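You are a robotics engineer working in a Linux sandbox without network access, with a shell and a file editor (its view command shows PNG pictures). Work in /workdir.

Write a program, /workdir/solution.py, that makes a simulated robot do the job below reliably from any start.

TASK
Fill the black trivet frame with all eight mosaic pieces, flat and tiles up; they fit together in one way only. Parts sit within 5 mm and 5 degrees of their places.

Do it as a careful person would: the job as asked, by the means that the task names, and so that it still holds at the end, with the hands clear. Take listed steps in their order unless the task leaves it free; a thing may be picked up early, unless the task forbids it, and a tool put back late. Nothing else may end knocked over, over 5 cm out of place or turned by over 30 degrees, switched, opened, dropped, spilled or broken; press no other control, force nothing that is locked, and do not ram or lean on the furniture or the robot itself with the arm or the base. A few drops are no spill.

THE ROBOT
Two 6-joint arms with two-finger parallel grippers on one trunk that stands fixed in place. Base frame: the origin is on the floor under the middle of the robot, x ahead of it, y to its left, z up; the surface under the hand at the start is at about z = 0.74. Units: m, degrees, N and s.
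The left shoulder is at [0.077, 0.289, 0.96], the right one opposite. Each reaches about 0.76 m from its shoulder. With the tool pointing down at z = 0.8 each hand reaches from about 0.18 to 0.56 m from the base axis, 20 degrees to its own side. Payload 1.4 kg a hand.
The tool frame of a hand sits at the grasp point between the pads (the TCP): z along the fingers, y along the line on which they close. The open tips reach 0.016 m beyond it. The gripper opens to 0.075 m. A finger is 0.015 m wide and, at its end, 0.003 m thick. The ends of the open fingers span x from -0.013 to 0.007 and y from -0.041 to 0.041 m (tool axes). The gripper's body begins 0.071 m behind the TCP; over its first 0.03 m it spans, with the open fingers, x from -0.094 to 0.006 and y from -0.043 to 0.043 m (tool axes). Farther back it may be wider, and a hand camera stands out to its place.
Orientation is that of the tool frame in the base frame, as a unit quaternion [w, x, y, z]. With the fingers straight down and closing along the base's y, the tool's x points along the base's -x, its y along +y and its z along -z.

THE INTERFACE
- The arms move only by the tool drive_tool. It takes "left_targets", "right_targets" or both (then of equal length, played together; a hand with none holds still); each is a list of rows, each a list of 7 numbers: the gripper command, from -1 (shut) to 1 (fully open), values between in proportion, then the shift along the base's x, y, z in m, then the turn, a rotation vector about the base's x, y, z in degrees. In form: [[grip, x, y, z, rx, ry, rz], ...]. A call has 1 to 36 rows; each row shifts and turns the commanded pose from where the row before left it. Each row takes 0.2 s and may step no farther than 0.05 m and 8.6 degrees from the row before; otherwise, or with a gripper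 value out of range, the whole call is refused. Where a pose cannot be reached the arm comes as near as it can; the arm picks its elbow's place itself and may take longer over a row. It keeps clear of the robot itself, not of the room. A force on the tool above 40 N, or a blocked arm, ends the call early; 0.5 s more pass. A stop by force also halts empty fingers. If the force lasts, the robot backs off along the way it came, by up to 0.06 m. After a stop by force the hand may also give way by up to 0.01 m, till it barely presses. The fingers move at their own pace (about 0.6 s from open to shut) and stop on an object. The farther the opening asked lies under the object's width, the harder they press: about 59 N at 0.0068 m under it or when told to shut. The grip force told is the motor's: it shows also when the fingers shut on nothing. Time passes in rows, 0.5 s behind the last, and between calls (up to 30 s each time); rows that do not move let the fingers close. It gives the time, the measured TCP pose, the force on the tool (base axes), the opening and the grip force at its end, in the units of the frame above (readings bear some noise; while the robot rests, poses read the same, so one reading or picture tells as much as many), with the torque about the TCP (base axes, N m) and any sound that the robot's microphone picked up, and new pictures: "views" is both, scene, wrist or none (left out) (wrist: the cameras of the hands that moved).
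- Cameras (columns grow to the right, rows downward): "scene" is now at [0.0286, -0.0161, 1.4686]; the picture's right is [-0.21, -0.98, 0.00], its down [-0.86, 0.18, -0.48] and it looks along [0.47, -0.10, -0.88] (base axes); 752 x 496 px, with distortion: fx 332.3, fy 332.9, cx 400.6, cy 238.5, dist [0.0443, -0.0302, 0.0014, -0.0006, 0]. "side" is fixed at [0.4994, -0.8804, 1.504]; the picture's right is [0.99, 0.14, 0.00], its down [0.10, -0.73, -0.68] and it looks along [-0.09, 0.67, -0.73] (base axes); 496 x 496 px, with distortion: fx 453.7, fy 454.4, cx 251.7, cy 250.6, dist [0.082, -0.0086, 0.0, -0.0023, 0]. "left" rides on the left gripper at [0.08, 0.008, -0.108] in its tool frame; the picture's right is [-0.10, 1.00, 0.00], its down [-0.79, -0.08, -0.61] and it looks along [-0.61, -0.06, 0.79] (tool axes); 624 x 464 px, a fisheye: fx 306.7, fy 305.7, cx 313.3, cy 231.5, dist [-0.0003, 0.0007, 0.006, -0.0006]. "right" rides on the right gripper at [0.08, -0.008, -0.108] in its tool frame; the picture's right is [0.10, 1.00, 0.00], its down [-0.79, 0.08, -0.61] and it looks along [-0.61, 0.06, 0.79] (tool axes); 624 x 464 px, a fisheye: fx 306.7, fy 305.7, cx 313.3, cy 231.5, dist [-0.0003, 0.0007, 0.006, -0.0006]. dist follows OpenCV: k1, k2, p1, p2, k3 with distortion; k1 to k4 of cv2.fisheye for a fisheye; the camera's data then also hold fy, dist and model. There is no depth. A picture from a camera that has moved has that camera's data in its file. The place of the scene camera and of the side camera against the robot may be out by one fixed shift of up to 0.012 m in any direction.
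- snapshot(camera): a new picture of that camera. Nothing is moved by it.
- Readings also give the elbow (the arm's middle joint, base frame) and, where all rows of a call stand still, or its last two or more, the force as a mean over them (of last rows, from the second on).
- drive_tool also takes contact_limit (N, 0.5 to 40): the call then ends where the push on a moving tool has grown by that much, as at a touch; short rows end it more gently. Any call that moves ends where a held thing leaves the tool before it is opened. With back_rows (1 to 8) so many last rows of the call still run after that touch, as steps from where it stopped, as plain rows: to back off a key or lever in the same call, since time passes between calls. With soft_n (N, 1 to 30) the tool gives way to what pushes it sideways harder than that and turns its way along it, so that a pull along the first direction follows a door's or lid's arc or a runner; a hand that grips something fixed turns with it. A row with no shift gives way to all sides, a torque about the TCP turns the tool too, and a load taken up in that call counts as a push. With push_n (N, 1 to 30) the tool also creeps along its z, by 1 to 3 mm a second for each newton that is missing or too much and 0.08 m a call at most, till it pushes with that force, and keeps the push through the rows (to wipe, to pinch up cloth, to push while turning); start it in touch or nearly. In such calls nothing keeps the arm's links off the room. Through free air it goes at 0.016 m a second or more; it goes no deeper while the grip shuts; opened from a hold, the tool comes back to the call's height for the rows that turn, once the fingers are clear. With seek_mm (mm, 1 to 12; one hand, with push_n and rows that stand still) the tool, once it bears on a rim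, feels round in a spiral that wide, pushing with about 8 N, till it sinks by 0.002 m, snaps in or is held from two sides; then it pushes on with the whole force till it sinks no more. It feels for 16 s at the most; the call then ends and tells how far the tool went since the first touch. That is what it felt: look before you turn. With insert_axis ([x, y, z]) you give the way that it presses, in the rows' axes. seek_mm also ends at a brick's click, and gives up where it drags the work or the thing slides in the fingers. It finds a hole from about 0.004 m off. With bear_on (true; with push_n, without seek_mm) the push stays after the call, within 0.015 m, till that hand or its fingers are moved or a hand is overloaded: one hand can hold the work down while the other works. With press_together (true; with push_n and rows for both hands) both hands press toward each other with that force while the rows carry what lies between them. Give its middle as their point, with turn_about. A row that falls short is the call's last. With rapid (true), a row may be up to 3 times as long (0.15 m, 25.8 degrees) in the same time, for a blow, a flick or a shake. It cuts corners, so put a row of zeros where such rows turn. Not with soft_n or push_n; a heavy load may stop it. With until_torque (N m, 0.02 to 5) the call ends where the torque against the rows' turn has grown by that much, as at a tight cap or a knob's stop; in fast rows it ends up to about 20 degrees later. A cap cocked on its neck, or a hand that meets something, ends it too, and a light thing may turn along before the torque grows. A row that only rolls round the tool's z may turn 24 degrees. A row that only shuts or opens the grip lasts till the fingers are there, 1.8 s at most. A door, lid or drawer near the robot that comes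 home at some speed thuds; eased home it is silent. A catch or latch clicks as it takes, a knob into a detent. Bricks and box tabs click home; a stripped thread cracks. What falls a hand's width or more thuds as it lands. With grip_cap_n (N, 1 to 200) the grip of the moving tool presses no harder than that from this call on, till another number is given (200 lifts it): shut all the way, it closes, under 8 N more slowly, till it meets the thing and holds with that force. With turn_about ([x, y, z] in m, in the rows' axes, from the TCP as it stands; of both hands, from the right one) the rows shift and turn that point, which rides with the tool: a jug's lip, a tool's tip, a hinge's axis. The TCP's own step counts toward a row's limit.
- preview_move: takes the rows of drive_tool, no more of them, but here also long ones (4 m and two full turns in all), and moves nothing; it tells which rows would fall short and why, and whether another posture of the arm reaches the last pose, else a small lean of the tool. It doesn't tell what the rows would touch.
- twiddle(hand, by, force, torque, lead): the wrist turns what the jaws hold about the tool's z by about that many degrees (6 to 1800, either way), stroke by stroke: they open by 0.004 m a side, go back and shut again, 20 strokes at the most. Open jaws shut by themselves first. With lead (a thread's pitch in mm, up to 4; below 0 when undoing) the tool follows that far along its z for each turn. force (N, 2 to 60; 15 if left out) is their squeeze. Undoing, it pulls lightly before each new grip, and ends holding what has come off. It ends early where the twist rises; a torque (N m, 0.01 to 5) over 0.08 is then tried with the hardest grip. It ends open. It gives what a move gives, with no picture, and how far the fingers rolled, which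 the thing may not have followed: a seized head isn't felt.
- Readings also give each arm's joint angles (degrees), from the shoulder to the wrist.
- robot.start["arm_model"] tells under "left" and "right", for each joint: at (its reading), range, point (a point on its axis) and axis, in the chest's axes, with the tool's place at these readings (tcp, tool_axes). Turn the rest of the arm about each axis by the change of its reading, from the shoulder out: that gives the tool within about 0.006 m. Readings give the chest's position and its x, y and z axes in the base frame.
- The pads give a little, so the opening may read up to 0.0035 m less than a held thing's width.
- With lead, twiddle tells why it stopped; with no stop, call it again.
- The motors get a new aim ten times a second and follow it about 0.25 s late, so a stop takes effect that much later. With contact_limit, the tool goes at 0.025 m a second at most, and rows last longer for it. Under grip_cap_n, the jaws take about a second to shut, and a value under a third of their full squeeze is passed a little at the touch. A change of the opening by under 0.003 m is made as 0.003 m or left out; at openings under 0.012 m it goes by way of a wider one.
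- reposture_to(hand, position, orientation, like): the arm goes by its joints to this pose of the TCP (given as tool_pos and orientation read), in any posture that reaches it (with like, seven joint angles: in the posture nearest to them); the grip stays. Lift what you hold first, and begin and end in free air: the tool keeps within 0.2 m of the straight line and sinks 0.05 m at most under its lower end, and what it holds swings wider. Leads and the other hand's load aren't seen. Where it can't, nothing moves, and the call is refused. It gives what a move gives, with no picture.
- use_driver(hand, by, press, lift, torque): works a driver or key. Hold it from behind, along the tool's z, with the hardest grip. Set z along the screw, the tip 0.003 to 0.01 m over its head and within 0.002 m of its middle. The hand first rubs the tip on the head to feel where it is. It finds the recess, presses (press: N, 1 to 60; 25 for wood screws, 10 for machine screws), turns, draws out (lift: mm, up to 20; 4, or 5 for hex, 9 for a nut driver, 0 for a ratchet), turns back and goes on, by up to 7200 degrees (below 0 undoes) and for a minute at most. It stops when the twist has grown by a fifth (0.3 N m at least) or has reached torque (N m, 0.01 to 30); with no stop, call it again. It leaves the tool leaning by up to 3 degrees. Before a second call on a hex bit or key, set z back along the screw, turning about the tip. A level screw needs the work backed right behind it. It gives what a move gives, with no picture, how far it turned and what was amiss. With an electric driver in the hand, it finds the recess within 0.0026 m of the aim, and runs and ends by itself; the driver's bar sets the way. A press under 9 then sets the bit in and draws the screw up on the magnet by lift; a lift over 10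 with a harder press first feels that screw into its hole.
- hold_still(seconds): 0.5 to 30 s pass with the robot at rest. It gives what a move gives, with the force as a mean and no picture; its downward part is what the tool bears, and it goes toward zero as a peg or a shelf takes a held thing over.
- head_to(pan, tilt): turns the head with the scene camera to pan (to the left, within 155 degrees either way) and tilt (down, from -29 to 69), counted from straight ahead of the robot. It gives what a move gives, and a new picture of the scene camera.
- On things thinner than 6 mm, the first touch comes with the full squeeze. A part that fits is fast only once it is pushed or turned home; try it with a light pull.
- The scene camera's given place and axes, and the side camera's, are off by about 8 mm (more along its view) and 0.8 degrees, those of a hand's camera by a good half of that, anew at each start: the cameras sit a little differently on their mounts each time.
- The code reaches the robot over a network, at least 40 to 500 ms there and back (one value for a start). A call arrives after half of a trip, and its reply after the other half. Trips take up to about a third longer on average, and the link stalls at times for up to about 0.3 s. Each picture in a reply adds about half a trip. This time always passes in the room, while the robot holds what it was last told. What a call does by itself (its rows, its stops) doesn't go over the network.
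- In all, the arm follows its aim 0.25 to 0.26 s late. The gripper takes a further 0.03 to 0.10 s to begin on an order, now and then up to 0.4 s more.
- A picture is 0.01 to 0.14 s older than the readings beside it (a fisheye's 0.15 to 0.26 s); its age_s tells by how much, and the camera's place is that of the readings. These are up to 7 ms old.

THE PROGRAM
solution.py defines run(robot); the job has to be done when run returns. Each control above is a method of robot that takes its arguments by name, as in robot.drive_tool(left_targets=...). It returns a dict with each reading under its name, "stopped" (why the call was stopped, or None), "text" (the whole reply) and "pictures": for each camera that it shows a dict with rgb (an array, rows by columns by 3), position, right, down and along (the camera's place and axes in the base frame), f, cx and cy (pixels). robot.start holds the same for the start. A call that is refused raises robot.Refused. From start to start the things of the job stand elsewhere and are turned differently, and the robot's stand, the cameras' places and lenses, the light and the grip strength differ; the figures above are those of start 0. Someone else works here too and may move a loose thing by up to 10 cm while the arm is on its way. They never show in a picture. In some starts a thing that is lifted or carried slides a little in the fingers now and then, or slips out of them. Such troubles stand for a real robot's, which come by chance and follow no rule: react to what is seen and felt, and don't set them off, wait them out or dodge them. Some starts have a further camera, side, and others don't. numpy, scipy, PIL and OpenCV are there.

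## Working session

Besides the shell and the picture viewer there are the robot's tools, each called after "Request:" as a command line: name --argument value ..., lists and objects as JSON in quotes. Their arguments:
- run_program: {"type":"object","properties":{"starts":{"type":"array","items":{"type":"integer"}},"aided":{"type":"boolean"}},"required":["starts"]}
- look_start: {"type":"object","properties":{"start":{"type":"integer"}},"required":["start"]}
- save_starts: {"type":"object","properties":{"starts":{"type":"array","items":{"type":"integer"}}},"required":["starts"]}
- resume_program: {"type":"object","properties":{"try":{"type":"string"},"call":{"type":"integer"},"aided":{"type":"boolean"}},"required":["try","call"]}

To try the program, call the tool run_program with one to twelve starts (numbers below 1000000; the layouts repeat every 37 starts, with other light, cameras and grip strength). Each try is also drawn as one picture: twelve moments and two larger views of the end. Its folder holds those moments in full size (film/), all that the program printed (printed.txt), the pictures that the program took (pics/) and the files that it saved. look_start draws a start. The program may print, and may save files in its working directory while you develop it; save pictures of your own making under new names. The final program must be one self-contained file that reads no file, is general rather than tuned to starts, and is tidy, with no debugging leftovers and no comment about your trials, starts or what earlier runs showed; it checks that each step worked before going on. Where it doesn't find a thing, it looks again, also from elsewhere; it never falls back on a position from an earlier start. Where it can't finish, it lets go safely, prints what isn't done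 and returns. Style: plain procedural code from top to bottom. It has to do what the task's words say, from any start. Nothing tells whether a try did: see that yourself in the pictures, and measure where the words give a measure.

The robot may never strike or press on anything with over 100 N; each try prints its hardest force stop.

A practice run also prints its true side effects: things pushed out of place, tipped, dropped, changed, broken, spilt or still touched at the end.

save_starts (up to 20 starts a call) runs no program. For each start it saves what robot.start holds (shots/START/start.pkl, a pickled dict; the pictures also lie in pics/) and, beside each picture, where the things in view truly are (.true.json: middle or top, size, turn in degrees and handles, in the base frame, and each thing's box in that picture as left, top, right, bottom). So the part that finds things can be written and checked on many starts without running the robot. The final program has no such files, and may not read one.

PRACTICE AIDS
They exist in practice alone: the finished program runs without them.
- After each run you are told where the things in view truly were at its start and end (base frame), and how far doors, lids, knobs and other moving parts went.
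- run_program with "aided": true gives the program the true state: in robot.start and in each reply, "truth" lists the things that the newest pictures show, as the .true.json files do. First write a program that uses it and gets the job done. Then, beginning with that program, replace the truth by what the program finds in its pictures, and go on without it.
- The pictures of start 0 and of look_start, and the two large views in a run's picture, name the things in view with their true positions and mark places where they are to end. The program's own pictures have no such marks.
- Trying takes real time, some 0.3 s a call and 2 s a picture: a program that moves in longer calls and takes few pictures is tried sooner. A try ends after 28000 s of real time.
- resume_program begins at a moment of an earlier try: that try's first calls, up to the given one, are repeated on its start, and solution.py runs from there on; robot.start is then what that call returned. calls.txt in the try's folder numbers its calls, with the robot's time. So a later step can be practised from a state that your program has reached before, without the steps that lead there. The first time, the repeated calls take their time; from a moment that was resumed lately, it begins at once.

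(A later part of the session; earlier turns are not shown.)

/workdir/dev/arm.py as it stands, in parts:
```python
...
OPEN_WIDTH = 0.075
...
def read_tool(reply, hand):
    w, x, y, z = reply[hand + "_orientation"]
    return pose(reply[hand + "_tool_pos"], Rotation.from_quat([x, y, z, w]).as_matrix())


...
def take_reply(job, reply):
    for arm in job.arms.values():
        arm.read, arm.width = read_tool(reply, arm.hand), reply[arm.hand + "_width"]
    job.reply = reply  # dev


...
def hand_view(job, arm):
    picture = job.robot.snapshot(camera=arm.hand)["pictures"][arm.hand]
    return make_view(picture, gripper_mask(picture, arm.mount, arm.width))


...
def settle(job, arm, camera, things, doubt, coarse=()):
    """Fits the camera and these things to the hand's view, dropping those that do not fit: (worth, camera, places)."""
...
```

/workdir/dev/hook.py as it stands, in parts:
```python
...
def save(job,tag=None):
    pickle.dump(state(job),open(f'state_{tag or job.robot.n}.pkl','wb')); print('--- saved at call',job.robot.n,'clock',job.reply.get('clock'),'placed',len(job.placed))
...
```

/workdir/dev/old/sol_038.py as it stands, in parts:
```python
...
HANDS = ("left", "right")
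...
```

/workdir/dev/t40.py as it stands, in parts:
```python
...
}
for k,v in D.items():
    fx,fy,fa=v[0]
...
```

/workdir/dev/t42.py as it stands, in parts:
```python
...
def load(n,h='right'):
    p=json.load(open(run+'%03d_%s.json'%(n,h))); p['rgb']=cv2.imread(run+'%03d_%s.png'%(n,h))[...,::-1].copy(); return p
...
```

```bash
cd /workdir && cp dev/old/sol_038.py solution.py && cd dev && cat > t44.py <<'EOF'
import sys,pickle,glob,re
from act import *
np.set_printoptions(precision=1,suppress=True,linewidth=200)
rows=[]
for run in sorted(sum([glob.glob('/workdir/runs/%s_*'%r) for r in ('026','027','028','029','034','037')],[])):
    try: log,keep=pickle.load(open(run+'/log.pkl','rb'))
    except Exception as e: continue
    for hand in HANDS:
        key=hand+'_joint angles'
        def qs(n):
            q=[(l[2][key],len(l[1].get(hand+'_targets',[]))) for l in log[max(0,n-8):n] if key in l[2]]
            return np.array(q[-1][0]),np.array(q[-1][0])-q[-2][0],q[-1][1]
        ks=[k for k in keep if k[1]==hand]
        for a,b,c in zip(ks,ks[1:],ks[2:]):
            A,B,C=(k[3]['arms'][hand] for k in (a,b,c))
            if np.allclose(A.error,B.error) or np.allclose(C.error,B.error): continue
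            try: qa,da,na=qs(a[0]); qb,db,nb=qs(b[0])
            except IndexError: continue
            if np.abs(qa-qb).max()>12: continue
            rows.append((qa[3],np.abs(da[[1,3,4]]).max(),np.abs(db[[1,3,4]]).max(),(B.error-C.error)[2]*1e3,np.degrees(B.error-C.error)[4],na))
r=np.array(rows); print(len(r))
for lo,hi in((0,35),(35,45),(45,60),(60,150)):
    for dl,dh in((0,2),(2,4),(4,8),(8,16),(16,200)):
        m=(r[:,0]>=lo)&(r[:,0]<hi)&(r[:,1]>=dl)&(r[:,1]<dh)&(r[:,2]<6)
        if m.sum(): print('elbow',lo,hi,'last move',dl,dh,'n',m.sum(),'dz rms %.1f max %.1f'%(np.sqrt((r[m,3]**2).mean()),np.abs(r[m,3]).max()),'pitch rms %.2f max %.1f'%(np.sqrt((r[m,4]**2).mean()),np.abs(r[m,4]).max()))
EOF
python t44.py
```

```text
4144
elbow 0 35 last move 0 2 n 19 dz rms 0.6 max 1.3 pitch rms 0.12 max 0.3
elbow 0 35 last move 2 4 n 2 dz rms 0.4 max 0.5 pitch rms 0.07 max 0.1
elbow 0 35 last move 4 8 n 3 dz rms 0.7 max 1.1 pitch rms 0.05 max 0.1
elbow 0 35 last move 16 200 n 3 dz rms 0.8 max 1.2 pitch rms 0.13 max 0.2
elbow 35 45 last move 0 2 n 57 dz rms 0.5 max 2.2 pitch rms 0.12 max 0.3
elbow 35 45 last move 2 4 n 3 dz rms 0.4 max 0.7 pitch rms 0.09 max 0.1
elbow 35 45 last move 4 8 n 18 dz rms 1.3 max 2.1 pitch rms 0.14 max 0.3
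elbow 35 45 last move 8 16 n 8 dz rms 0.8 max 1.6 pitch rms 0.06 max 0.1
elbow 35 45 last move 16 200 n 10 dz rms 0.5 max 0.8 pitch rms 0.15 max 0.3
elbow 45 60 last move 0 2 n 440 dz rms 0.6 max 2.3 pitch rms 0.10 max 0.4
elbow 45 60 last move 2 4 n 68 dz rms 0.7 max 2.0 pitch rms 0.11 max 0.2
elbow 45 60 last move 4 8 n 108 dz rms 1.1 max 1.9 pitch rms 0.13 max 0.3
elbow 45 60 last move 8 16 n 40 dz rms 1.0 max 2.1 pitch rms 0.14 max 0.5
elbow 45 60 last move 16 200 n 78 dz rms 0.6 max 1.5 pitch rms 0.13 max 0.5
elbow 60 150 last move 0 2 n 1095 dz rms 0.5 max 2.5 pitch rms 0.09 max 0.5
elbow 60 150 last move 2 4 n 280 dz rms 0.5 max 2.5 pitch rms 0.10 max 0.4
elbow 60 150 last move 4 8 n 200 dz rms 0.8 max 1.6 pitch rms 0.11 max 0.3
elbow 60 150 last move 8 16 n 258 dz rms 0.7 max 2.1 pitch rms 0.11 max 0.3
elbow 60 150 last move 16 200 n 266 dz rms 0.5 max 4.0 pitch rms 0.13 max 0.5
```

```bash
cd /workdir/dev && grep -n "def take_reply" -A6 arm.py; grep -n "def hand_view" -A5 arm.py; grep -n "def make_arm" -A13 arm.py; grep -n "hand_view\|snapshot" arm.py act.py plan.py
```

```text
120:def take_reply(job, reply):
121-    for arm in job.arms.values():
122-        arm.read, arm.width = read_tool(reply, arm.hand), reply[arm.hand + "_width"]
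123-    job.reply = reply  # dev
124-
125-
126-def in_rows(start, poses):
252:def hand_view(job, arm):
253-    picture = job.robot.snapshot(camera=arm.hand)["pictures"][arm.hand]
254-    return make_view(picture, gripper_mask(picture, arm.mount, arm.width))
255-
256-
257-def see_held(arm, view):
32:def make_arm(start, hand):
33-    """What is known of an arm: its links, where it is read and commanded, and how far it truly lies off."""
34-    points = np.array(start["arm_model"][hand]["point"]) + start["chest position"]
35-    read = read_tool(start, hand)
36-    return SimpleNamespace(
37-        hand=hand, side=1 if hand == "left" else -1, axis=points[0] * [1, 1, 0],
38-        shoulder=np.array([np.linalg.norm((points[1] - points[0])[:2]), points[1, 2]]),
39-        upper=np.linalg.norm(points[3] - points[1]), fore=np.linalg.norm(points[4] - points[3]),
40-        read=read, command=read, error=np.zeros(6), mount=inverse(read) @ camera_pose(start["pictures"][hand]),
41-        opening=OPEN_WIDTH, width=start[hand + "_width"], sighted=np.eye(4), view=None,
42-        held=None, hold=None, gripped=0.0)
43-
44-
45-def bearing(arm, tools):
arm.py:252:def hand_view(job, arm):
arm.py:253:    picture = job.robot.snapshot(camera=arm.hand)["pictures"][arm.hand]
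arm.py:303:    view = arm.view = hand_view(job, arm)
arm.py:361:        picture = job.robot.snapshot(camera=arm.hand)["pictures"][arm.hand]
act.py:29:        picture = job.robot.snapshot(camera="side")["pictures"]["side"]
act.py:35:            yield hand_view(job, arm), true_tool(arm) @ arm.mount
```

```bash
cd /workdir/dev && python - <<'EOF'
t=open('arm.py').read()
t=t.replace('''        opening=OPEN_WIDTH, width=start[hand + "_width"], sighted=np.eye(4), view=None,
        held=None, hold=None, gripped=0.0)''','''        opening=OPEN_WIDTH, width=start[hand + "_width"], sighted=np.eye(4), view=None,
        joints=np.array(start[hand + "_joint angles"]), stirred=False, held=None, hold=None, gripped=0.0)''')
t=t.replace('''        arm.read, arm.width = read_tool(reply, arm.hand), reply[arm.hand + "_width"]
''','''        joints = np.array(reply[arm.hand + "_joint angles"])
        arm.stirred = np.abs(joints - arm.joints).max() > 8
        arm.read, arm.width, arm.joints = read_tool(reply, arm.hand), reply[arm.hand + "_width"], joints
''')
t=t.replace('''def hand_view(job, arm):
''','''def hand_view(job, arm):
    """A view from the hand's camera; after a large move the arm first gets a moment to settle."""
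    if arm.stirred:
        take_reply(job, job.robot.hold_still(seconds=0.7))
''')
open('arm.py','w').write(t)
EOF
cd .. && python dev/build.py && diff dev/old/sol_038.py solution.py; cp solution.py dev/old/sol_044.py
```

```text
1615 lines; long: []
470c470
<         held=None, hold=None, gripped=0.0)
---
>         joints=np.array(start[hand + "_joint angles"]), stirred=False, held=None, hold=None, gripped=0.0)
550c550,552
<         arm.read, arm.width = read_tool(reply, arm.hand), reply[arm.hand + "_width"]
---
>         joints = np.array(reply[arm.hand + "_joint angles"])
>         arm.stirred = np.abs(joints - arm.joints).max() > 8
>         arm.read, arm.width, arm.joints = read_tool(reply, arm.hand), reply[arm.hand + "_width"], joints
679a682,684
>     """A view from the hand's camera; after a large move the arm first gets a moment to settle."""
>     if arm.stirred:
>         take_reply(job, job.robot.hold_still(seconds=0.7))
```

Request:
run_program --starts '[412,413,414,415,416,417,418,419,420,421,422,423]'

```text
start 412: the program ran to its end; ended at 683 s after 374 calls; force stops 0; side effects: none; picture: runs/044_start412/film.png
truly, at the start (base frame, m): trivet frame middle [0.616, -0.205, 0.747], turned -89.0 degrees; mosaic piece middle [0.466, -0.407, 0.748], turned 50.0 degrees; mosaic piece middle [0.494, 0.223, 0.748], turned -75.0 degrees; mosaic piece middle [0.44, -0.212, 0.748], turned 47.0 degrees; mosaic piece middle [0.437, -0.088, 0.748], turned -23.0 degrees; mosaic piece middle [0.581, -0.351, 0.748], turned 113.0 degrees; mosaic piece middle [0.456, 0.099, 0.748], turned -131.0 degrees; mosaic piece middle [0.494, -0.508, 0.748], turned -167.0 degrees; mosaic piece middle [0.638, 0.052, 0.748], turned -143.0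 degrees
truly, at the end (base frame, m): trivet frame middle [0.616, -0.205, 0.747], turned -89.0 degrees; mosaic piece middle [0.59, -0.23, 0.756], turned -179.0 degrees; mosaic piece middle [0.668, -0.19, 0.756], turned -179.0 degrees; mosaic piece middle [0.654, -0.254, 0.756], turned -179.0 degrees; mosaic piece middle [0.604, -0.166, 0.756], turned -179.0 degrees; mosaic piece middle [0.563, -0.166, 0.756], turned 180.0 degrees; mosaic piece middle [0.655, -0.165, 0.756], turned -179.0 degrees; mosaic piece middle [0.628, -0.216, 0.756], turned -179.0 degrees; mosaic piece middle [0.576, -0.243, 0.756], turned -179.0 degrees
truly, parts that move: gift carton back top flap turns from 90 (shut) to 0 (open) degrees: 0 at the start, 0 to 0 on the way, 0 at the end; gift carton right top flap turns from 90 (shut) to 0 (open) degrees: -0 at the start, -0 to -0 on the way, -0 at the end; gift carton left top flap turns from 90 (shut) to 0 (open) degrees: 0 at the start, 0 to 0 on the way, 0 at the end
Trouble: green slipped out of the fingers
Trouble: red slipped out of the fingers
Done: all eight pieces lie in the frame.

start 413: the program ran to its end; ended at 703 s after 336 calls; force stops 0; side effects: none; picture: runs/044_start413/film.png
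truly, at the start (base frame, m): trivet frame middle [0.54, -0.117, 0.747], turned -76.0 degrees; mosaic piece middle [0.661, -0.452, 0.748], turned -135.0 degrees; mosaic piece middle [0.367, 0.054, 0.748], turned -127.0 degrees; mosaic piece middle [0.378, -0.469, 0.748], turned 95.0 degrees; mosaic piece middle [0.319, -0.071, 0.748], turned -79.0 degrees; mosaic piece middle [0.494, -0.324, 0.748], turned 29.0 degrees; mosaic piece middle [0.485, 0.319, 0.748], turned -49.0 degrees; mosaic piece middle [0.487, -0.451, 0.748], turned -72.0 degrees; mosaic piece middle [0.527, 0.071, 0.748], turned 32.0 degrees
truly, at the end (base frame, m): trivet frame middle [0.54, -0.117, 0.747], turned -76.0 degrees; mosaic piece middle [0.521, -0.147, 0.756], turned -167.0 degrees; mosaic piece middle [0.588, -0.092, 0.756], turned -167.0 degrees; mosaic piece middle [0.589, -0.158, 0.756], turned -167.0 degrees; mosaic piece middle [0.52, -0.081, 0.756], turned -167.0 degrees; mosaic piece middle [0.481, -0.09, 0.756], turned -167.0 degrees; mosaic piece middle [0.57, -0.07, 0.756], turned -167.0 degrees; mosaic piece middle [0.555, -0.126, 0.756], turned -167.0 degrees; mosaic piece middle [0.51, -0.162, 0.756], turned -167.0 degrees
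Done: all eight pieces lie in the frame.

start 414: the program ran to its end; ended at 696 s after 323 calls; force stops 0; side effects: none; picture: runs/044_start414/film.png
truly, at the start (base frame, m): trivet frame middle [0.474, -0.111, 0.747], turned 168.0 degrees; mosaic piece middle [0.431, -0.471, 0.748], turned 161.0 degrees; mosaic piece middle [0.644, 0.31, 0.748], turned -158.0 degrees; mosaic piece middle [0.415, -0.304, 0.748], turned -179.0 degrees; mosaic piece middle [0.471, 0.085, 0.748], turned -4.0 degrees; mosaic piece middle [0.62, -0.258, 0.748], turned 94.0 degrees; mosaic piece middle [0.467, 0.195, 0.748], turned -40.0 degrees; mosaic piece middle [0.53, -0.362, 0.748], turned 2.0 degrees; mosaic piece middle [0.623, 0.112, 0.748], turned 72.0 degrees
truly, at the end (base frame, m): trivet frame middle [0.474, -0.111, 0.747], turned 168.0 degrees; mosaic piece middle [0.444, -0.131, 0.756], turned 168.0 degrees; mosaic piece middle [0.529, -0.109, 0.756], turned 168.0 degrees; mosaic piece middle [0.5, -0.169, 0.756], turned 168.0 degrees; mosaic piece middle [0.47, -0.071, 0.756], turned 168.0 degrees; mosaic piece middle [0.432, -0.062, 0.756], turned 168.0 degrees; mosaic piece middle [0.52, -0.082, 0.756], turned 168.0 degrees; mosaic piece middle [0.484, -0.126, 0.756], turned 168.0 degrees; mosaic piece middle [0.427, -0.14, 0.756], turned 168.0 degrees
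truly, parts that move: gift carton left top flap turns from 90 (shut) to 0 (open) degrees: 0 at the start, 0 to 0 on the way, 0 at the end; gift carton front top flap turns from 90 (shut) to 0 (open) degrees: 0 at the start, 0 to 0 on the way, 0 at the end
Trouble: teal slipped out of the fingers
Done: all eight pieces lie in the frame.

start 415: the program ran to its end; ended at 564 s after 323 calls; force stops 0; side effects: none; picture: runs/044_start415/film.png
truly, at the start (base frame, m): trivet frame middle [0.47, -0.109, 0.747], turned -95.0 degrees; mosaic piece middle [0.306, -0.068, 0.748], turned -166.0 degrees; mosaic piece middle [0.598, 0.259, 0.748], turned 7.0 degrees; mosaic piece middle [0.432, -0.472, 0.748], turned -9.0 degrees; mosaic piece middle [0.359, 0.111, 0.748], turned 118.0 degrees; mosaic piece middle [0.374, -0.272, 0.748], turned -75.0 degrees; mosaic piece middle [0.364, 0.237, 0.748], turned 155.0 degrees; mosaic piece middle [0.566, -0.493, 0.748], turned -85.0 degrees; mosaic piece middle [0.51, 0.058, 0.748], turned -44.0 degrees
truly, at the end (base frame, m): trivet frame middle [0.47, -0.109, 0.747], turned -95.0 degrees; mosaic piece middle [0.442, -0.132, 0.756], turned 175.0 degrees; mosaic piece middle [0.523, -0.101, 0.756], turned 175.0 degrees; mosaic piece middle [0.503, -0.164, 0.756], turned 175.0 degrees; mosaic piece middle [0.461, -0.07, 0.756], turned 174.0 degrees; mosaic piece middle [0.422, -0.065, 0.756], turned 174.0 degrees; mosaic piece middle [0.512, -0.075, 0.756], turned 175.0 degrees; mosaic piece middle [0.481, -0.124, 0.756], turned 175.0 degrees; mosaic piece middle [0.427, -0.143, 0.756], turned 175.0 degrees
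truly, parts that move: gift carton right top flap turns from 90 (shut) to 0 (open) degrees: -0 at the start, -0 to -0 on the way, -0 at the end; gift carton front top flap turns from 90 (shut) to 0 (open) degrees: 0 at the start, 0 to 0 on the way, 0 at the end; gift carton left top flap turns from 90 (shut) to 0 (open) degrees: 0 at the start, 0 to 0 on the way, 0 at the end; gift carton back top flap turns from 90 (shut) to 0 (open) degrees: 0 at the start, 0 to 0 on the way, 0 at the end
Trouble: white is no longer where it was
Done: all eight pieces lie in the frame.

start 416: the program ran to its end; ended at 662 s after 332 calls; force stops 0; side effects: none; picture: runs/044_start416/film.png
truly, at the start (base frame, m): trivet frame middle [0.501, -0.108, 0.747], turned -5.0 degrees; mosaic piece middle [0.353, -0.251, 0.748], turned -57.0 degrees; mosaic piece middle [0.461, 0.195, 0.748], turned -170.0 degrees; mosaic piece middle [0.603, -0.414, 0.748], turned -119.0 degrees; mosaic piece middle [0.321, -0.056, 0.748], turned 5.0 degrees; mosaic piece middle [0.466, -0.321, 0.748], turned -45.0 degrees; mosaic piece middle [0.593, 0.225, 0.748], turned 159.0 degrees; mosaic piece middle [0.409, -0.477, 0.748], turned -39.0 degrees; mosaic piece middle [0.466, 0.065, 0.748], turned 162.0 degrees
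truly, at the end (base frame, m): trivet frame middle [0.501, -0.108, 0.747], turned -5.0 degrees; mosaic piece middle [0.472, -0.131, 0.756], turned 175.0 degrees; mosaic piece middle [0.554, -0.099, 0.756], turned 175.0 degrees; mosaic piece middle [0.533, -0.162, 0.756], turned 174.0 degrees; mosaic piece middle [0.493, -0.068, 0.756], turned 175.0 degrees; mosaic piece middle [0.453, -0.064, 0.756], turned 173.0 degrees; mosaic piece middle [0.544, -0.073, 0.756], turned 175.0 degrees; mosaic piece middle [0.511, -0.121, 0.756], turned 175.0 degrees; mosaic piece middle [0.457, -0.142, 0.756], turned 175.0 degrees
truly, parts that move: gift carton back top flap turns from 90 (shut) to 0 (open) degrees: 0 at the start, 0 to 0 on the way, 0 at the end; gift carton front top flap turns from 90 (shut) to 0 (open) degrees: 0 at the start, 0 to 0 on the way, 0 at the end; gift carton left top flap turns from 90 (shut) to 0 (open) degrees: 0 at the start, 0 to 0 on the way, 0 at the end; gift carton left wall turns from 90 (shut) to 0 (open) degrees: 2 at the start, 2 to 2 on the way, 2 at the end
Done: all eight pieces lie in the frame.

start 417: the program ran to its end; ended at 537 s after 270 calls; force stops 0; side effects: none; picture: runs/044_start417/film.png
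truly, at the start (base frame, m): trivet frame middle [0.436, -0.072, 0.747], turned -82.0 degrees; mosaic piece middle [0.265, -0.448, 0.748], turned -62.0 degrees; mosaic piece middle [0.329, 0.268, 0.748], turned -99.0 degrees; mosaic piece middle [0.377, -0.447, 0.748], turned 135.0 degrees; mosaic piece middle [0.28, 0.06, 0.748], turned -176.0 degrees; mosaic piece middle [0.269, -0.151, 0.748], turned 131.0 degrees; mosaic piece middle [0.279, -0.038, 0.748], turned 178.0 degrees; mosaic piece middle [0.459, -0.32, 0.748], turned 60.0 degrees; mosaic piece middle [0.404, 0.153, 0.748], turned 179.0 degrees
truly, at the end (base frame, m): trivet frame middle [0.436, -0.072, 0.747], turned -82.0 degrees; mosaic piece middle [0.415, -0.1, 0.756], turned -172.0 degrees; mosaic piece middle [0.486, -0.05, 0.756], turned -172.0 degrees; mosaic piece middle [0.481, -0.115, 0.756], turned -172.0 degrees; mosaic piece middle [0.419, -0.034, 0.756], turned -172.0 degrees; mosaic piece middle [0.38, -0.039, 0.756], turned -172.0 degrees; mosaic piece middle [0.47, -0.027, 0.756], turned -172.0 degrees; mosaic piece middle [0.451, -0.081, 0.756], turned -172.0 degrees; mosaic piece middle [0.403, -0.114, 0.756], turned -172.0 degrees
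Done: all eight pieces lie in the frame.

start 418: the program ran to its end; ended at 567 s after 328 calls; force stops 0; side effects: none; picture: runs/044_start418/film.png
truly, at the start (base frame, m): trivet frame middle [0.51, -0.229, 0.747], turned -177.0 degrees; mosaic piece middle [0.457, -0.445, 0.748], turned 167.0 degrees; mosaic piece middle [0.626, 0.126, 0.748], turned 87.0 degrees; mosaic piece middle [0.369, -0.312, 0.748], turned 78.0 degrees; mosaic piece middle [0.521, 0.023, 0.748], turned -39.0 degrees; mosaic piece middle [0.576, -0.424, 0.748], turned -150.0 degrees; mosaic piece middle [0.464, 0.15, 0.748], turned 136.0 degrees; mosaic piece middle [0.519, -0.611, 0.748], turned -9.0 degrees; mosaic piece middle [0.335, -0.179, 0.748], turned -39.0 degrees
truly, at the end (base frame, m): trivet frame middle [0.51, -0.229, 0.747], turned -177.0 degrees; mosaic piece middle [0.486, -0.257, 0.756], turned -178.0 degrees; mosaic piece middle [0.562, -0.213, 0.756], turned -177.0 degrees; mosaic piece middle [0.551, -0.278, 0.756], turned -177.0 degrees; mosaic piece middle [0.496, -0.191, 0.756], turned -177.0 degrees; mosaic piece middle [0.457, -0.193, 0.756], turned -177.0 degrees; mosaic piece middle [0.547, -0.189, 0.756], turned -177.0 degrees; mosaic piece middle [0.524, -0.241, 0.756], turned -177.0 degrees; mosaic piece middle [0.473, -0.27, 0.756], turned -177.0 degrees
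Trouble: green is no longer where it was
Done: all eight pieces lie in the frame.

start 419: the program ran to its end; ended at 561 s after 301 calls; force stops 0; side effects: none; picture: runs/044_start419/film.png
truly, at the start (base frame, m): trivet frame middle [0.506, -0.064, 0.747], turned 107.0 degrees; mosaic piece middle [0.658, -0.267, 0.748], turned 35.0 degrees; mosaic piece middle [0.695, 0.194, 0.748], turned -104.0 degrees; mosaic piece middle [0.447, -0.396, 0.748], turned -164.0 degrees; mosaic piece middle [0.421, 0.138, 0.748], turned -118.0 degrees; mosaic piece middle [0.573, -0.38, 0.748], turned 90.0 degrees; mosaic piece middle [0.579, 0.325, 0.748], turned 83.0 degrees; mosaic piece middle [0.532, -0.523, 0.748], turned 135.0 degrees; mosaic piece middle [0.566, 0.11, 0.748], turned 159.0 degrees
truly, at the end (base frame, m): trivet frame middle [0.506, -0.064, 0.747], turned 107.0 degrees; mosaic piece middle [0.488, -0.094, 0.756], turned -164.0 degrees; mosaic piece middle [0.552, -0.036, 0.756], turned -163.0 degrees; mosaic piece middle [0.556, -0.101, 0.756], turned -163.0 degrees; mosaic piece middle [0.483, -0.029, 0.756], turned -164.0 degrees; mosaic piece middle [0.445, -0.04, 0.756], turned -163.0 degrees; mosaic piece middle [0.532, -0.014, 0.756], turned -163.0 degrees; mosaic piece middle [0.521, -0.072, 0.756], turned -164.0 degrees; mosaic piece middle [0.478, -0.111, 0.756], turned -163.0 degrees
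truly, parts that move: gift carton back top flap turns from 90 (shut) to 0 (open) degrees: 0 at the start, 0 to 0 on the way, 0 at the end; gift carton left top flap turns from 90 (shut) to 0 (open) degrees: 0 at the start, 0 to 0 on the way, 0 at the end; gift carton front top flap turns from 90 (shut) to 0 (open) degrees: 0 at the start, 0 to 0 on the way, 0 at the end
Done: all eight pieces lie in the frame.

start 420: the program ran to its end; ended at 540 s after 316 calls; force stops 0; side effects: none; picture: runs/044_start420/film.png
truly, at the start (base frame, m): trivet frame middle [0.448, -0.035, 0.747], turned -87.0 degrees; mosaic piece middle [0.426, -0.233, 0.748], turned 175.0 degrees; mosaic piece middle [0.545, 0.292, 0.748], turned 68.0 degrees; mosaic piece middle [0.322, -0.394, 0.748], turned 170.0 degrees; mosaic piece middle [0.338, 0.149, 0.748], turned 135.0 degrees; mosaic piece middle [0.546, -0.176, 0.748], turned -108.0 degrees; mosaic piece middle [0.377, 0.322, 0.748], turned 97.0 degrees; mosaic piece middle [0.559, -0.367, 0.748], turned 33.0 degrees; mosaic piece middle [0.525, 0.15, 0.748], turned -170.0 degrees
truly, at the end (base frame, m): trivet frame middle [0.448, -0.035, 0.747], turned -87.0 degrees; mosaic piece middle [0.425, -0.061, 0.756], turned -177.0 degrees; mosaic piece middle [0.5, -0.018, 0.756], turned -176.0 degrees; mosaic piece middle [0.489, -0.083, 0.756], turned -177.0 degrees; mosaic piece middle [0.435, 0.003, 0.756], turned -177.0 degrees; mosaic piece middle [0.396, 0.002, 0.756], turned -178.0 degrees; mosaic piece middle [0.486, 0.006, 0.756], turned -176.0 degrees; mosaic piece middle [0.462, -0.046, 0.756], turned -177.0 degrees; mosaic piece middle [0.412, -0.075, 0.756], turned -178.0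 degrees
truly, parts that move: gift carton back top flap turns from 90 (shut) to 0 (open) degrees: 0 at the start, 0 to 0 on the way, 0 at the end
Trouble: green slipped out of the fingers
Trouble: green slipped out of the fingers
Done: all eight pieces lie in the frame.

start 421: the program ran to its end; ended at 455 s after 266 calls; force stops 0; side effects: none; picture: runs/044_start421/film.png
truly, at the start (base frame, m): trivet frame middle [0.46, -0.246, 0.747], turned -86.0 degrees; mosaic piece middle [0.562, -0.658, 0.748], turned -10.0 degrees; mosaic piece middle [0.46, 0.081, 0.748], turned 110.0 degrees; mosaic piece middle [0.337, -0.635, 0.748], turned 94.0 degrees; mosaic piece middle [0.343, -0.067, 0.748], turned -170.0 degrees; mosaic piece middle [0.442, -0.485, 0.748], turned 84.0 degrees; mosaic piece middle [0.339, 0.108, 0.748], turned -1.0 degrees; mosaic piece middle [0.611, -0.552, 0.748], turned 39.0 degrees; mosaic piece middle [0.491, -0.077, 0.748], turned -107.0 degrees
truly, at the end (base frame, m): trivet frame middle [0.46, -0.246, 0.747], turned -86.0 degrees; mosaic piece middle [0.436, -0.274, 0.756], turned -176.0 degrees; mosaic piece middle [0.51, -0.23, 0.756], turned -176.0 degrees; mosaic piece middle [0.501, -0.295, 0.756], turned -176.0 degrees; mosaic piece middle [0.445, -0.209, 0.756], turned -176.0 degrees; mosaic piece middle [0.405, -0.211, 0.756], turned -176.0 degrees; mosaic piece middle [0.496, -0.206, 0.756], turned -176.0 degrees; mosaic piece middle [0.473, -0.258, 0.756], turned -176.0 degrees; mosaic piece middle [0.423, -0.287, 0.756], turned -176.0 degrees
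truly, parts that move: gift carton back top flap turns from 90 (shut) to 0 (open) degrees: 0 at the start, 0 to 0 on the way, 0 at the end; gift carton right top flap turns from 90 (shut) to 0 (open) degrees: -0 at the start, -0 to -0 on the way, -0 at the end
Done: all eight pieces lie in the frame.

start 422: the program ran to its end; ended at 685 s after 339 calls; force stops 0; side effects: none; picture: runs/044_start422/film.png
truly, at the start (base frame, m): trivet frame middle [0.501, -0.172, 0.747], turned 92.0 degrees; mosaic piece middle [0.368, -0.355, 0.748], turned 122.0 degrees; mosaic piece middle [0.413, 0.108, 0.748], turned 15.0 degrees; mosaic piece middle [0.473, -0.394, 0.748], turned -27.0 degrees; mosaic piece middle [0.42, 0.0, 0.748], turned -166.0 degrees; mosaic piece middle [0.665, -0.446, 0.748], turned -86.0 degrees; mosaic piece middle [0.528, 0.117, 0.748], turned -175.0 degrees; mosaic piece middle [0.581, -0.329, 0.748], turned -93.0 degrees; mosaic piece middle [0.666, 0.225, 0.748], turned -174.0 degrees
truly, at the end (base frame, m): trivet frame middle [0.501, -0.172, 0.747], turned 92.0 degrees; mosaic piece middle [0.477, -0.199, 0.756], turned -178.0 degrees; mosaic piece middle [0.552, -0.157, 0.756], turned -178.0 degrees; mosaic piece middle [0.541, -0.221, 0.756], turned -178.0 degrees; mosaic piece middle [0.486, -0.134, 0.756], turned -178.0 degrees; mosaic piece middle [0.448, -0.135, 0.756], turned -178.0 degrees; mosaic piece middle [0.538, -0.133, 0.756], turned -178.0 degrees; mosaic piece middle [0.514, -0.185, 0.756], turned -178.0 degrees; mosaic piece middle [0.463, -0.211, 0.756], turned -178.0 degrees
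truly, parts that move: gift carton left top flap turns from 90 (shut) to 0 (open) degrees: 0 at the start, 0 to 0 on the way, 0 at the end; gift carton back top flap turns from 90 (shut) to 0 (open) degrees: 0 at the start, 0 to 0 on the way, 0 at the end
Done: all eight pieces lie in the frame.

start 423: the program ran to its end; ended at 439 s after 273 calls; force stops 0; side effects: none; picture: runs/044_start423/film.png
truly, at the start (base frame, m): trivet frame middle [0.403, -0.076, 0.747], turned -170.0 degrees; mosaic piece middle [0.586, -0.323, 0.748], turned 99.0 degrees; mosaic piece middle [0.585, 0.313, 0.748], turned -38.0 degrees; mosaic piece middle [0.394, -0.455, 0.748], turned 115.0 degrees; mosaic piece middle [0.393, 0.108, 0.748], turned -68.0 degrees; mosaic piece middle [0.601, -0.182, 0.748], turned 97.0 degrees; mosaic piece middle [0.412, 0.323, 0.748], turned -19.0 degrees; mosaic piece middle [0.478, -0.31, 0.748], turned 169.0 degrees; mosaic piece middle [0.592, 0.043, 0.748], turned -103.0 degrees
truly, at the end (base frame, m): trivet frame middle [0.403, -0.076, 0.747], turned -170.0 degrees; mosaic piece middle [0.383, -0.105, 0.756], turned -170.0 degrees; mosaic piece middle [0.453, -0.054, 0.756], turned -170.0 degrees; mosaic piece middle [0.45, -0.12, 0.756], turned -170.0 degrees; mosaic piece middle [0.385, -0.04, 0.756], turned -171.0 degrees; mosaic piece middle [0.346, -0.045, 0.756], turned -170.0 degrees; mosaic piece middle [0.436, -0.03, 0.756], turned -169.0 degrees; mosaic piece middle [0.418, -0.086, 0.756], turned -170.0 degrees; mosaic piece middle [0.371, -0.119, 0.756], turned -170.0 degrees
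Done: all eight pieces lie in the frame.
```

```bash
cd /workdir; cmp solution.py runs/044_start412/solution.py && cmp solution.py dev/old/sol_044.py && echo same file; grep -n "LOG\|KEEP\|SAVE\|truth\|open(\|# dev" solution.py; python - <<'EOF'
t=open('/workdir/dev/t40.py').read()
a,b=t.index('D={'),t.index('for k,v in D.items()')
D='''D={
412:[(.616,-.205,-89),(.59,-.23,-179),(.668,-.19,-179),(.654,-.254,-179),(.604,-.166,-179),(.563,-.166,180),(.655,-.165,-179),(.628,-.216,-179),(.576,-.243,-179)],
413:[(.54,-.117,-76),(.521,-.147,-167),(.588,-.092,-167),(.589,-.158,-167),(.52,-.081,-167),(.481,-.09,-167),(.57,-.07,-167),(.555,-.126,-167),(.51,-.162,-167)],
414:[(.474,-.111,168),(.444,-.131,168),(.529,-.109,168),(.5,-.169,168),(.47,-.071,168),(.432,-.062,168),(.52,-.082,168),(.484,-.126,168),(.427,-.14,168)],
415:[(.47,-.109,-95),(.442,-.132,175),(.523,-.101,175),(.503,-.164,175),(.461,-.07,174),(.422,-.065,174),(.512,-.075,175),(.481,-.124,175),(.427,-.143,175)],
416:[(.501,-.108,-5),(.472,-.131,175),(.554,-.099,175),(.533,-.162,174),(.493,-.068,175),(.453,-.064,173),(.544,-.073,175),(.511,-.121,175),(.457,-.142,175)],
417:[(.436,-.072,-82),(.415,-.1,-172),(.486,-.05,-172),(.481,-.115,-172),(.419,-.034,-172),(.38,-.039,-172),(.47,-.027,-172),(.451,-.081,-172),(.403,-.114,-172)],
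418:[(.51,-.229,-177),(.486,-.257,-178),(.562,-.213,-177),(.551,-.278,-177),(.496,-.191,-177),(.457,-.193,-177),(.547,-.189,-177),(.524,-.241,-177),(.473,-.27,-177)],
419:[(.506,-.064,107),(.488,-.094,-164),(.552,-.036,-163),(.556,-.101,-163),(.483,-.029,-164),(.445,-.04,-163),(.532,-.014,-163),(.521,-.072,-164),(.478,-.111,-163)],
420:[(.448,-.035,-87),(.425,-.061,-177),(.5,-.018,-176),(.489,-.083,-177),(.435,.003,-177),(.396,.002,-178),(.486,.006,-176),(.462,-.046,-177),(.412,-.075,-178)],
421:[(.46,-.246,-86),(.436,-.274,-176),(.51,-.23,-176),(.501,-.295,-176),(.445,-.209,-176),(.405,-.211,-176),(.496,-.206,-176),(.473,-.258,-176),(.423,-.287,-176)],
422:[(.501,-.172,92),(.477,-.199,-178),(.552,-.157,-178),(.541,-.221,-178),(.486,-.134,-178),(.448,-.135,-178),(.538,-.133,-178),(.514,-.185,-178),(.463,-.211,-178)],
423:[(.403,-.076,-170),(.383,-.105,-170),(.453,-.054,-170),(.45,-.12,-170),(.385,-.04,-171),(.346,-.045,-170),(.436,-.03,-169),(.418,-.086,-170),(.371,-.119,-170)],
}
'''
exec(t[:a]+D+t[b:])
EOF
python - <<'EOF'
from PIL import Image
import glob
out=Image.new('RGB',(4*400,3*264))
for i,k in enumerate(range(412,424)):
    im=Image.open(sorted(glob.glob(f'/workdir/runs/044_start{k}/film/*.png'))[-1]).convert('RGB')
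    w,h=im.size
    out.paste(im.crop((int(w*.2),int(h*.15),int(w*.85),int(h*.8))).resize((400,264),Image.LANCZOS),(i%4*400,i//4*264))
out.save('/tmp/ends.png')
EOF
```

```text
same file
412 quarter 270 max mm 3.0 max deg 1
413 quarter 270 max mm 2.8 max deg 1
414 quarter 0 max mm 1.7 max deg 0
415 quarter 270 max mm 1.6 max deg 1
416 quarter 180 max mm 2.6 max deg 2
417 quarter 270 max mm 3.2 max deg 0
418 quarter 0 max mm 1.1 max deg 1
419 quarter 90 max mm 2.8 max deg 1
420 quarter 270 max mm 2.1 max deg 1
421 quarter 270 max mm 1.6 max deg 0
422 quarter 90 max mm 1.8 max deg 0
423 quarter 0 max mm 2.2 max deg 1
```

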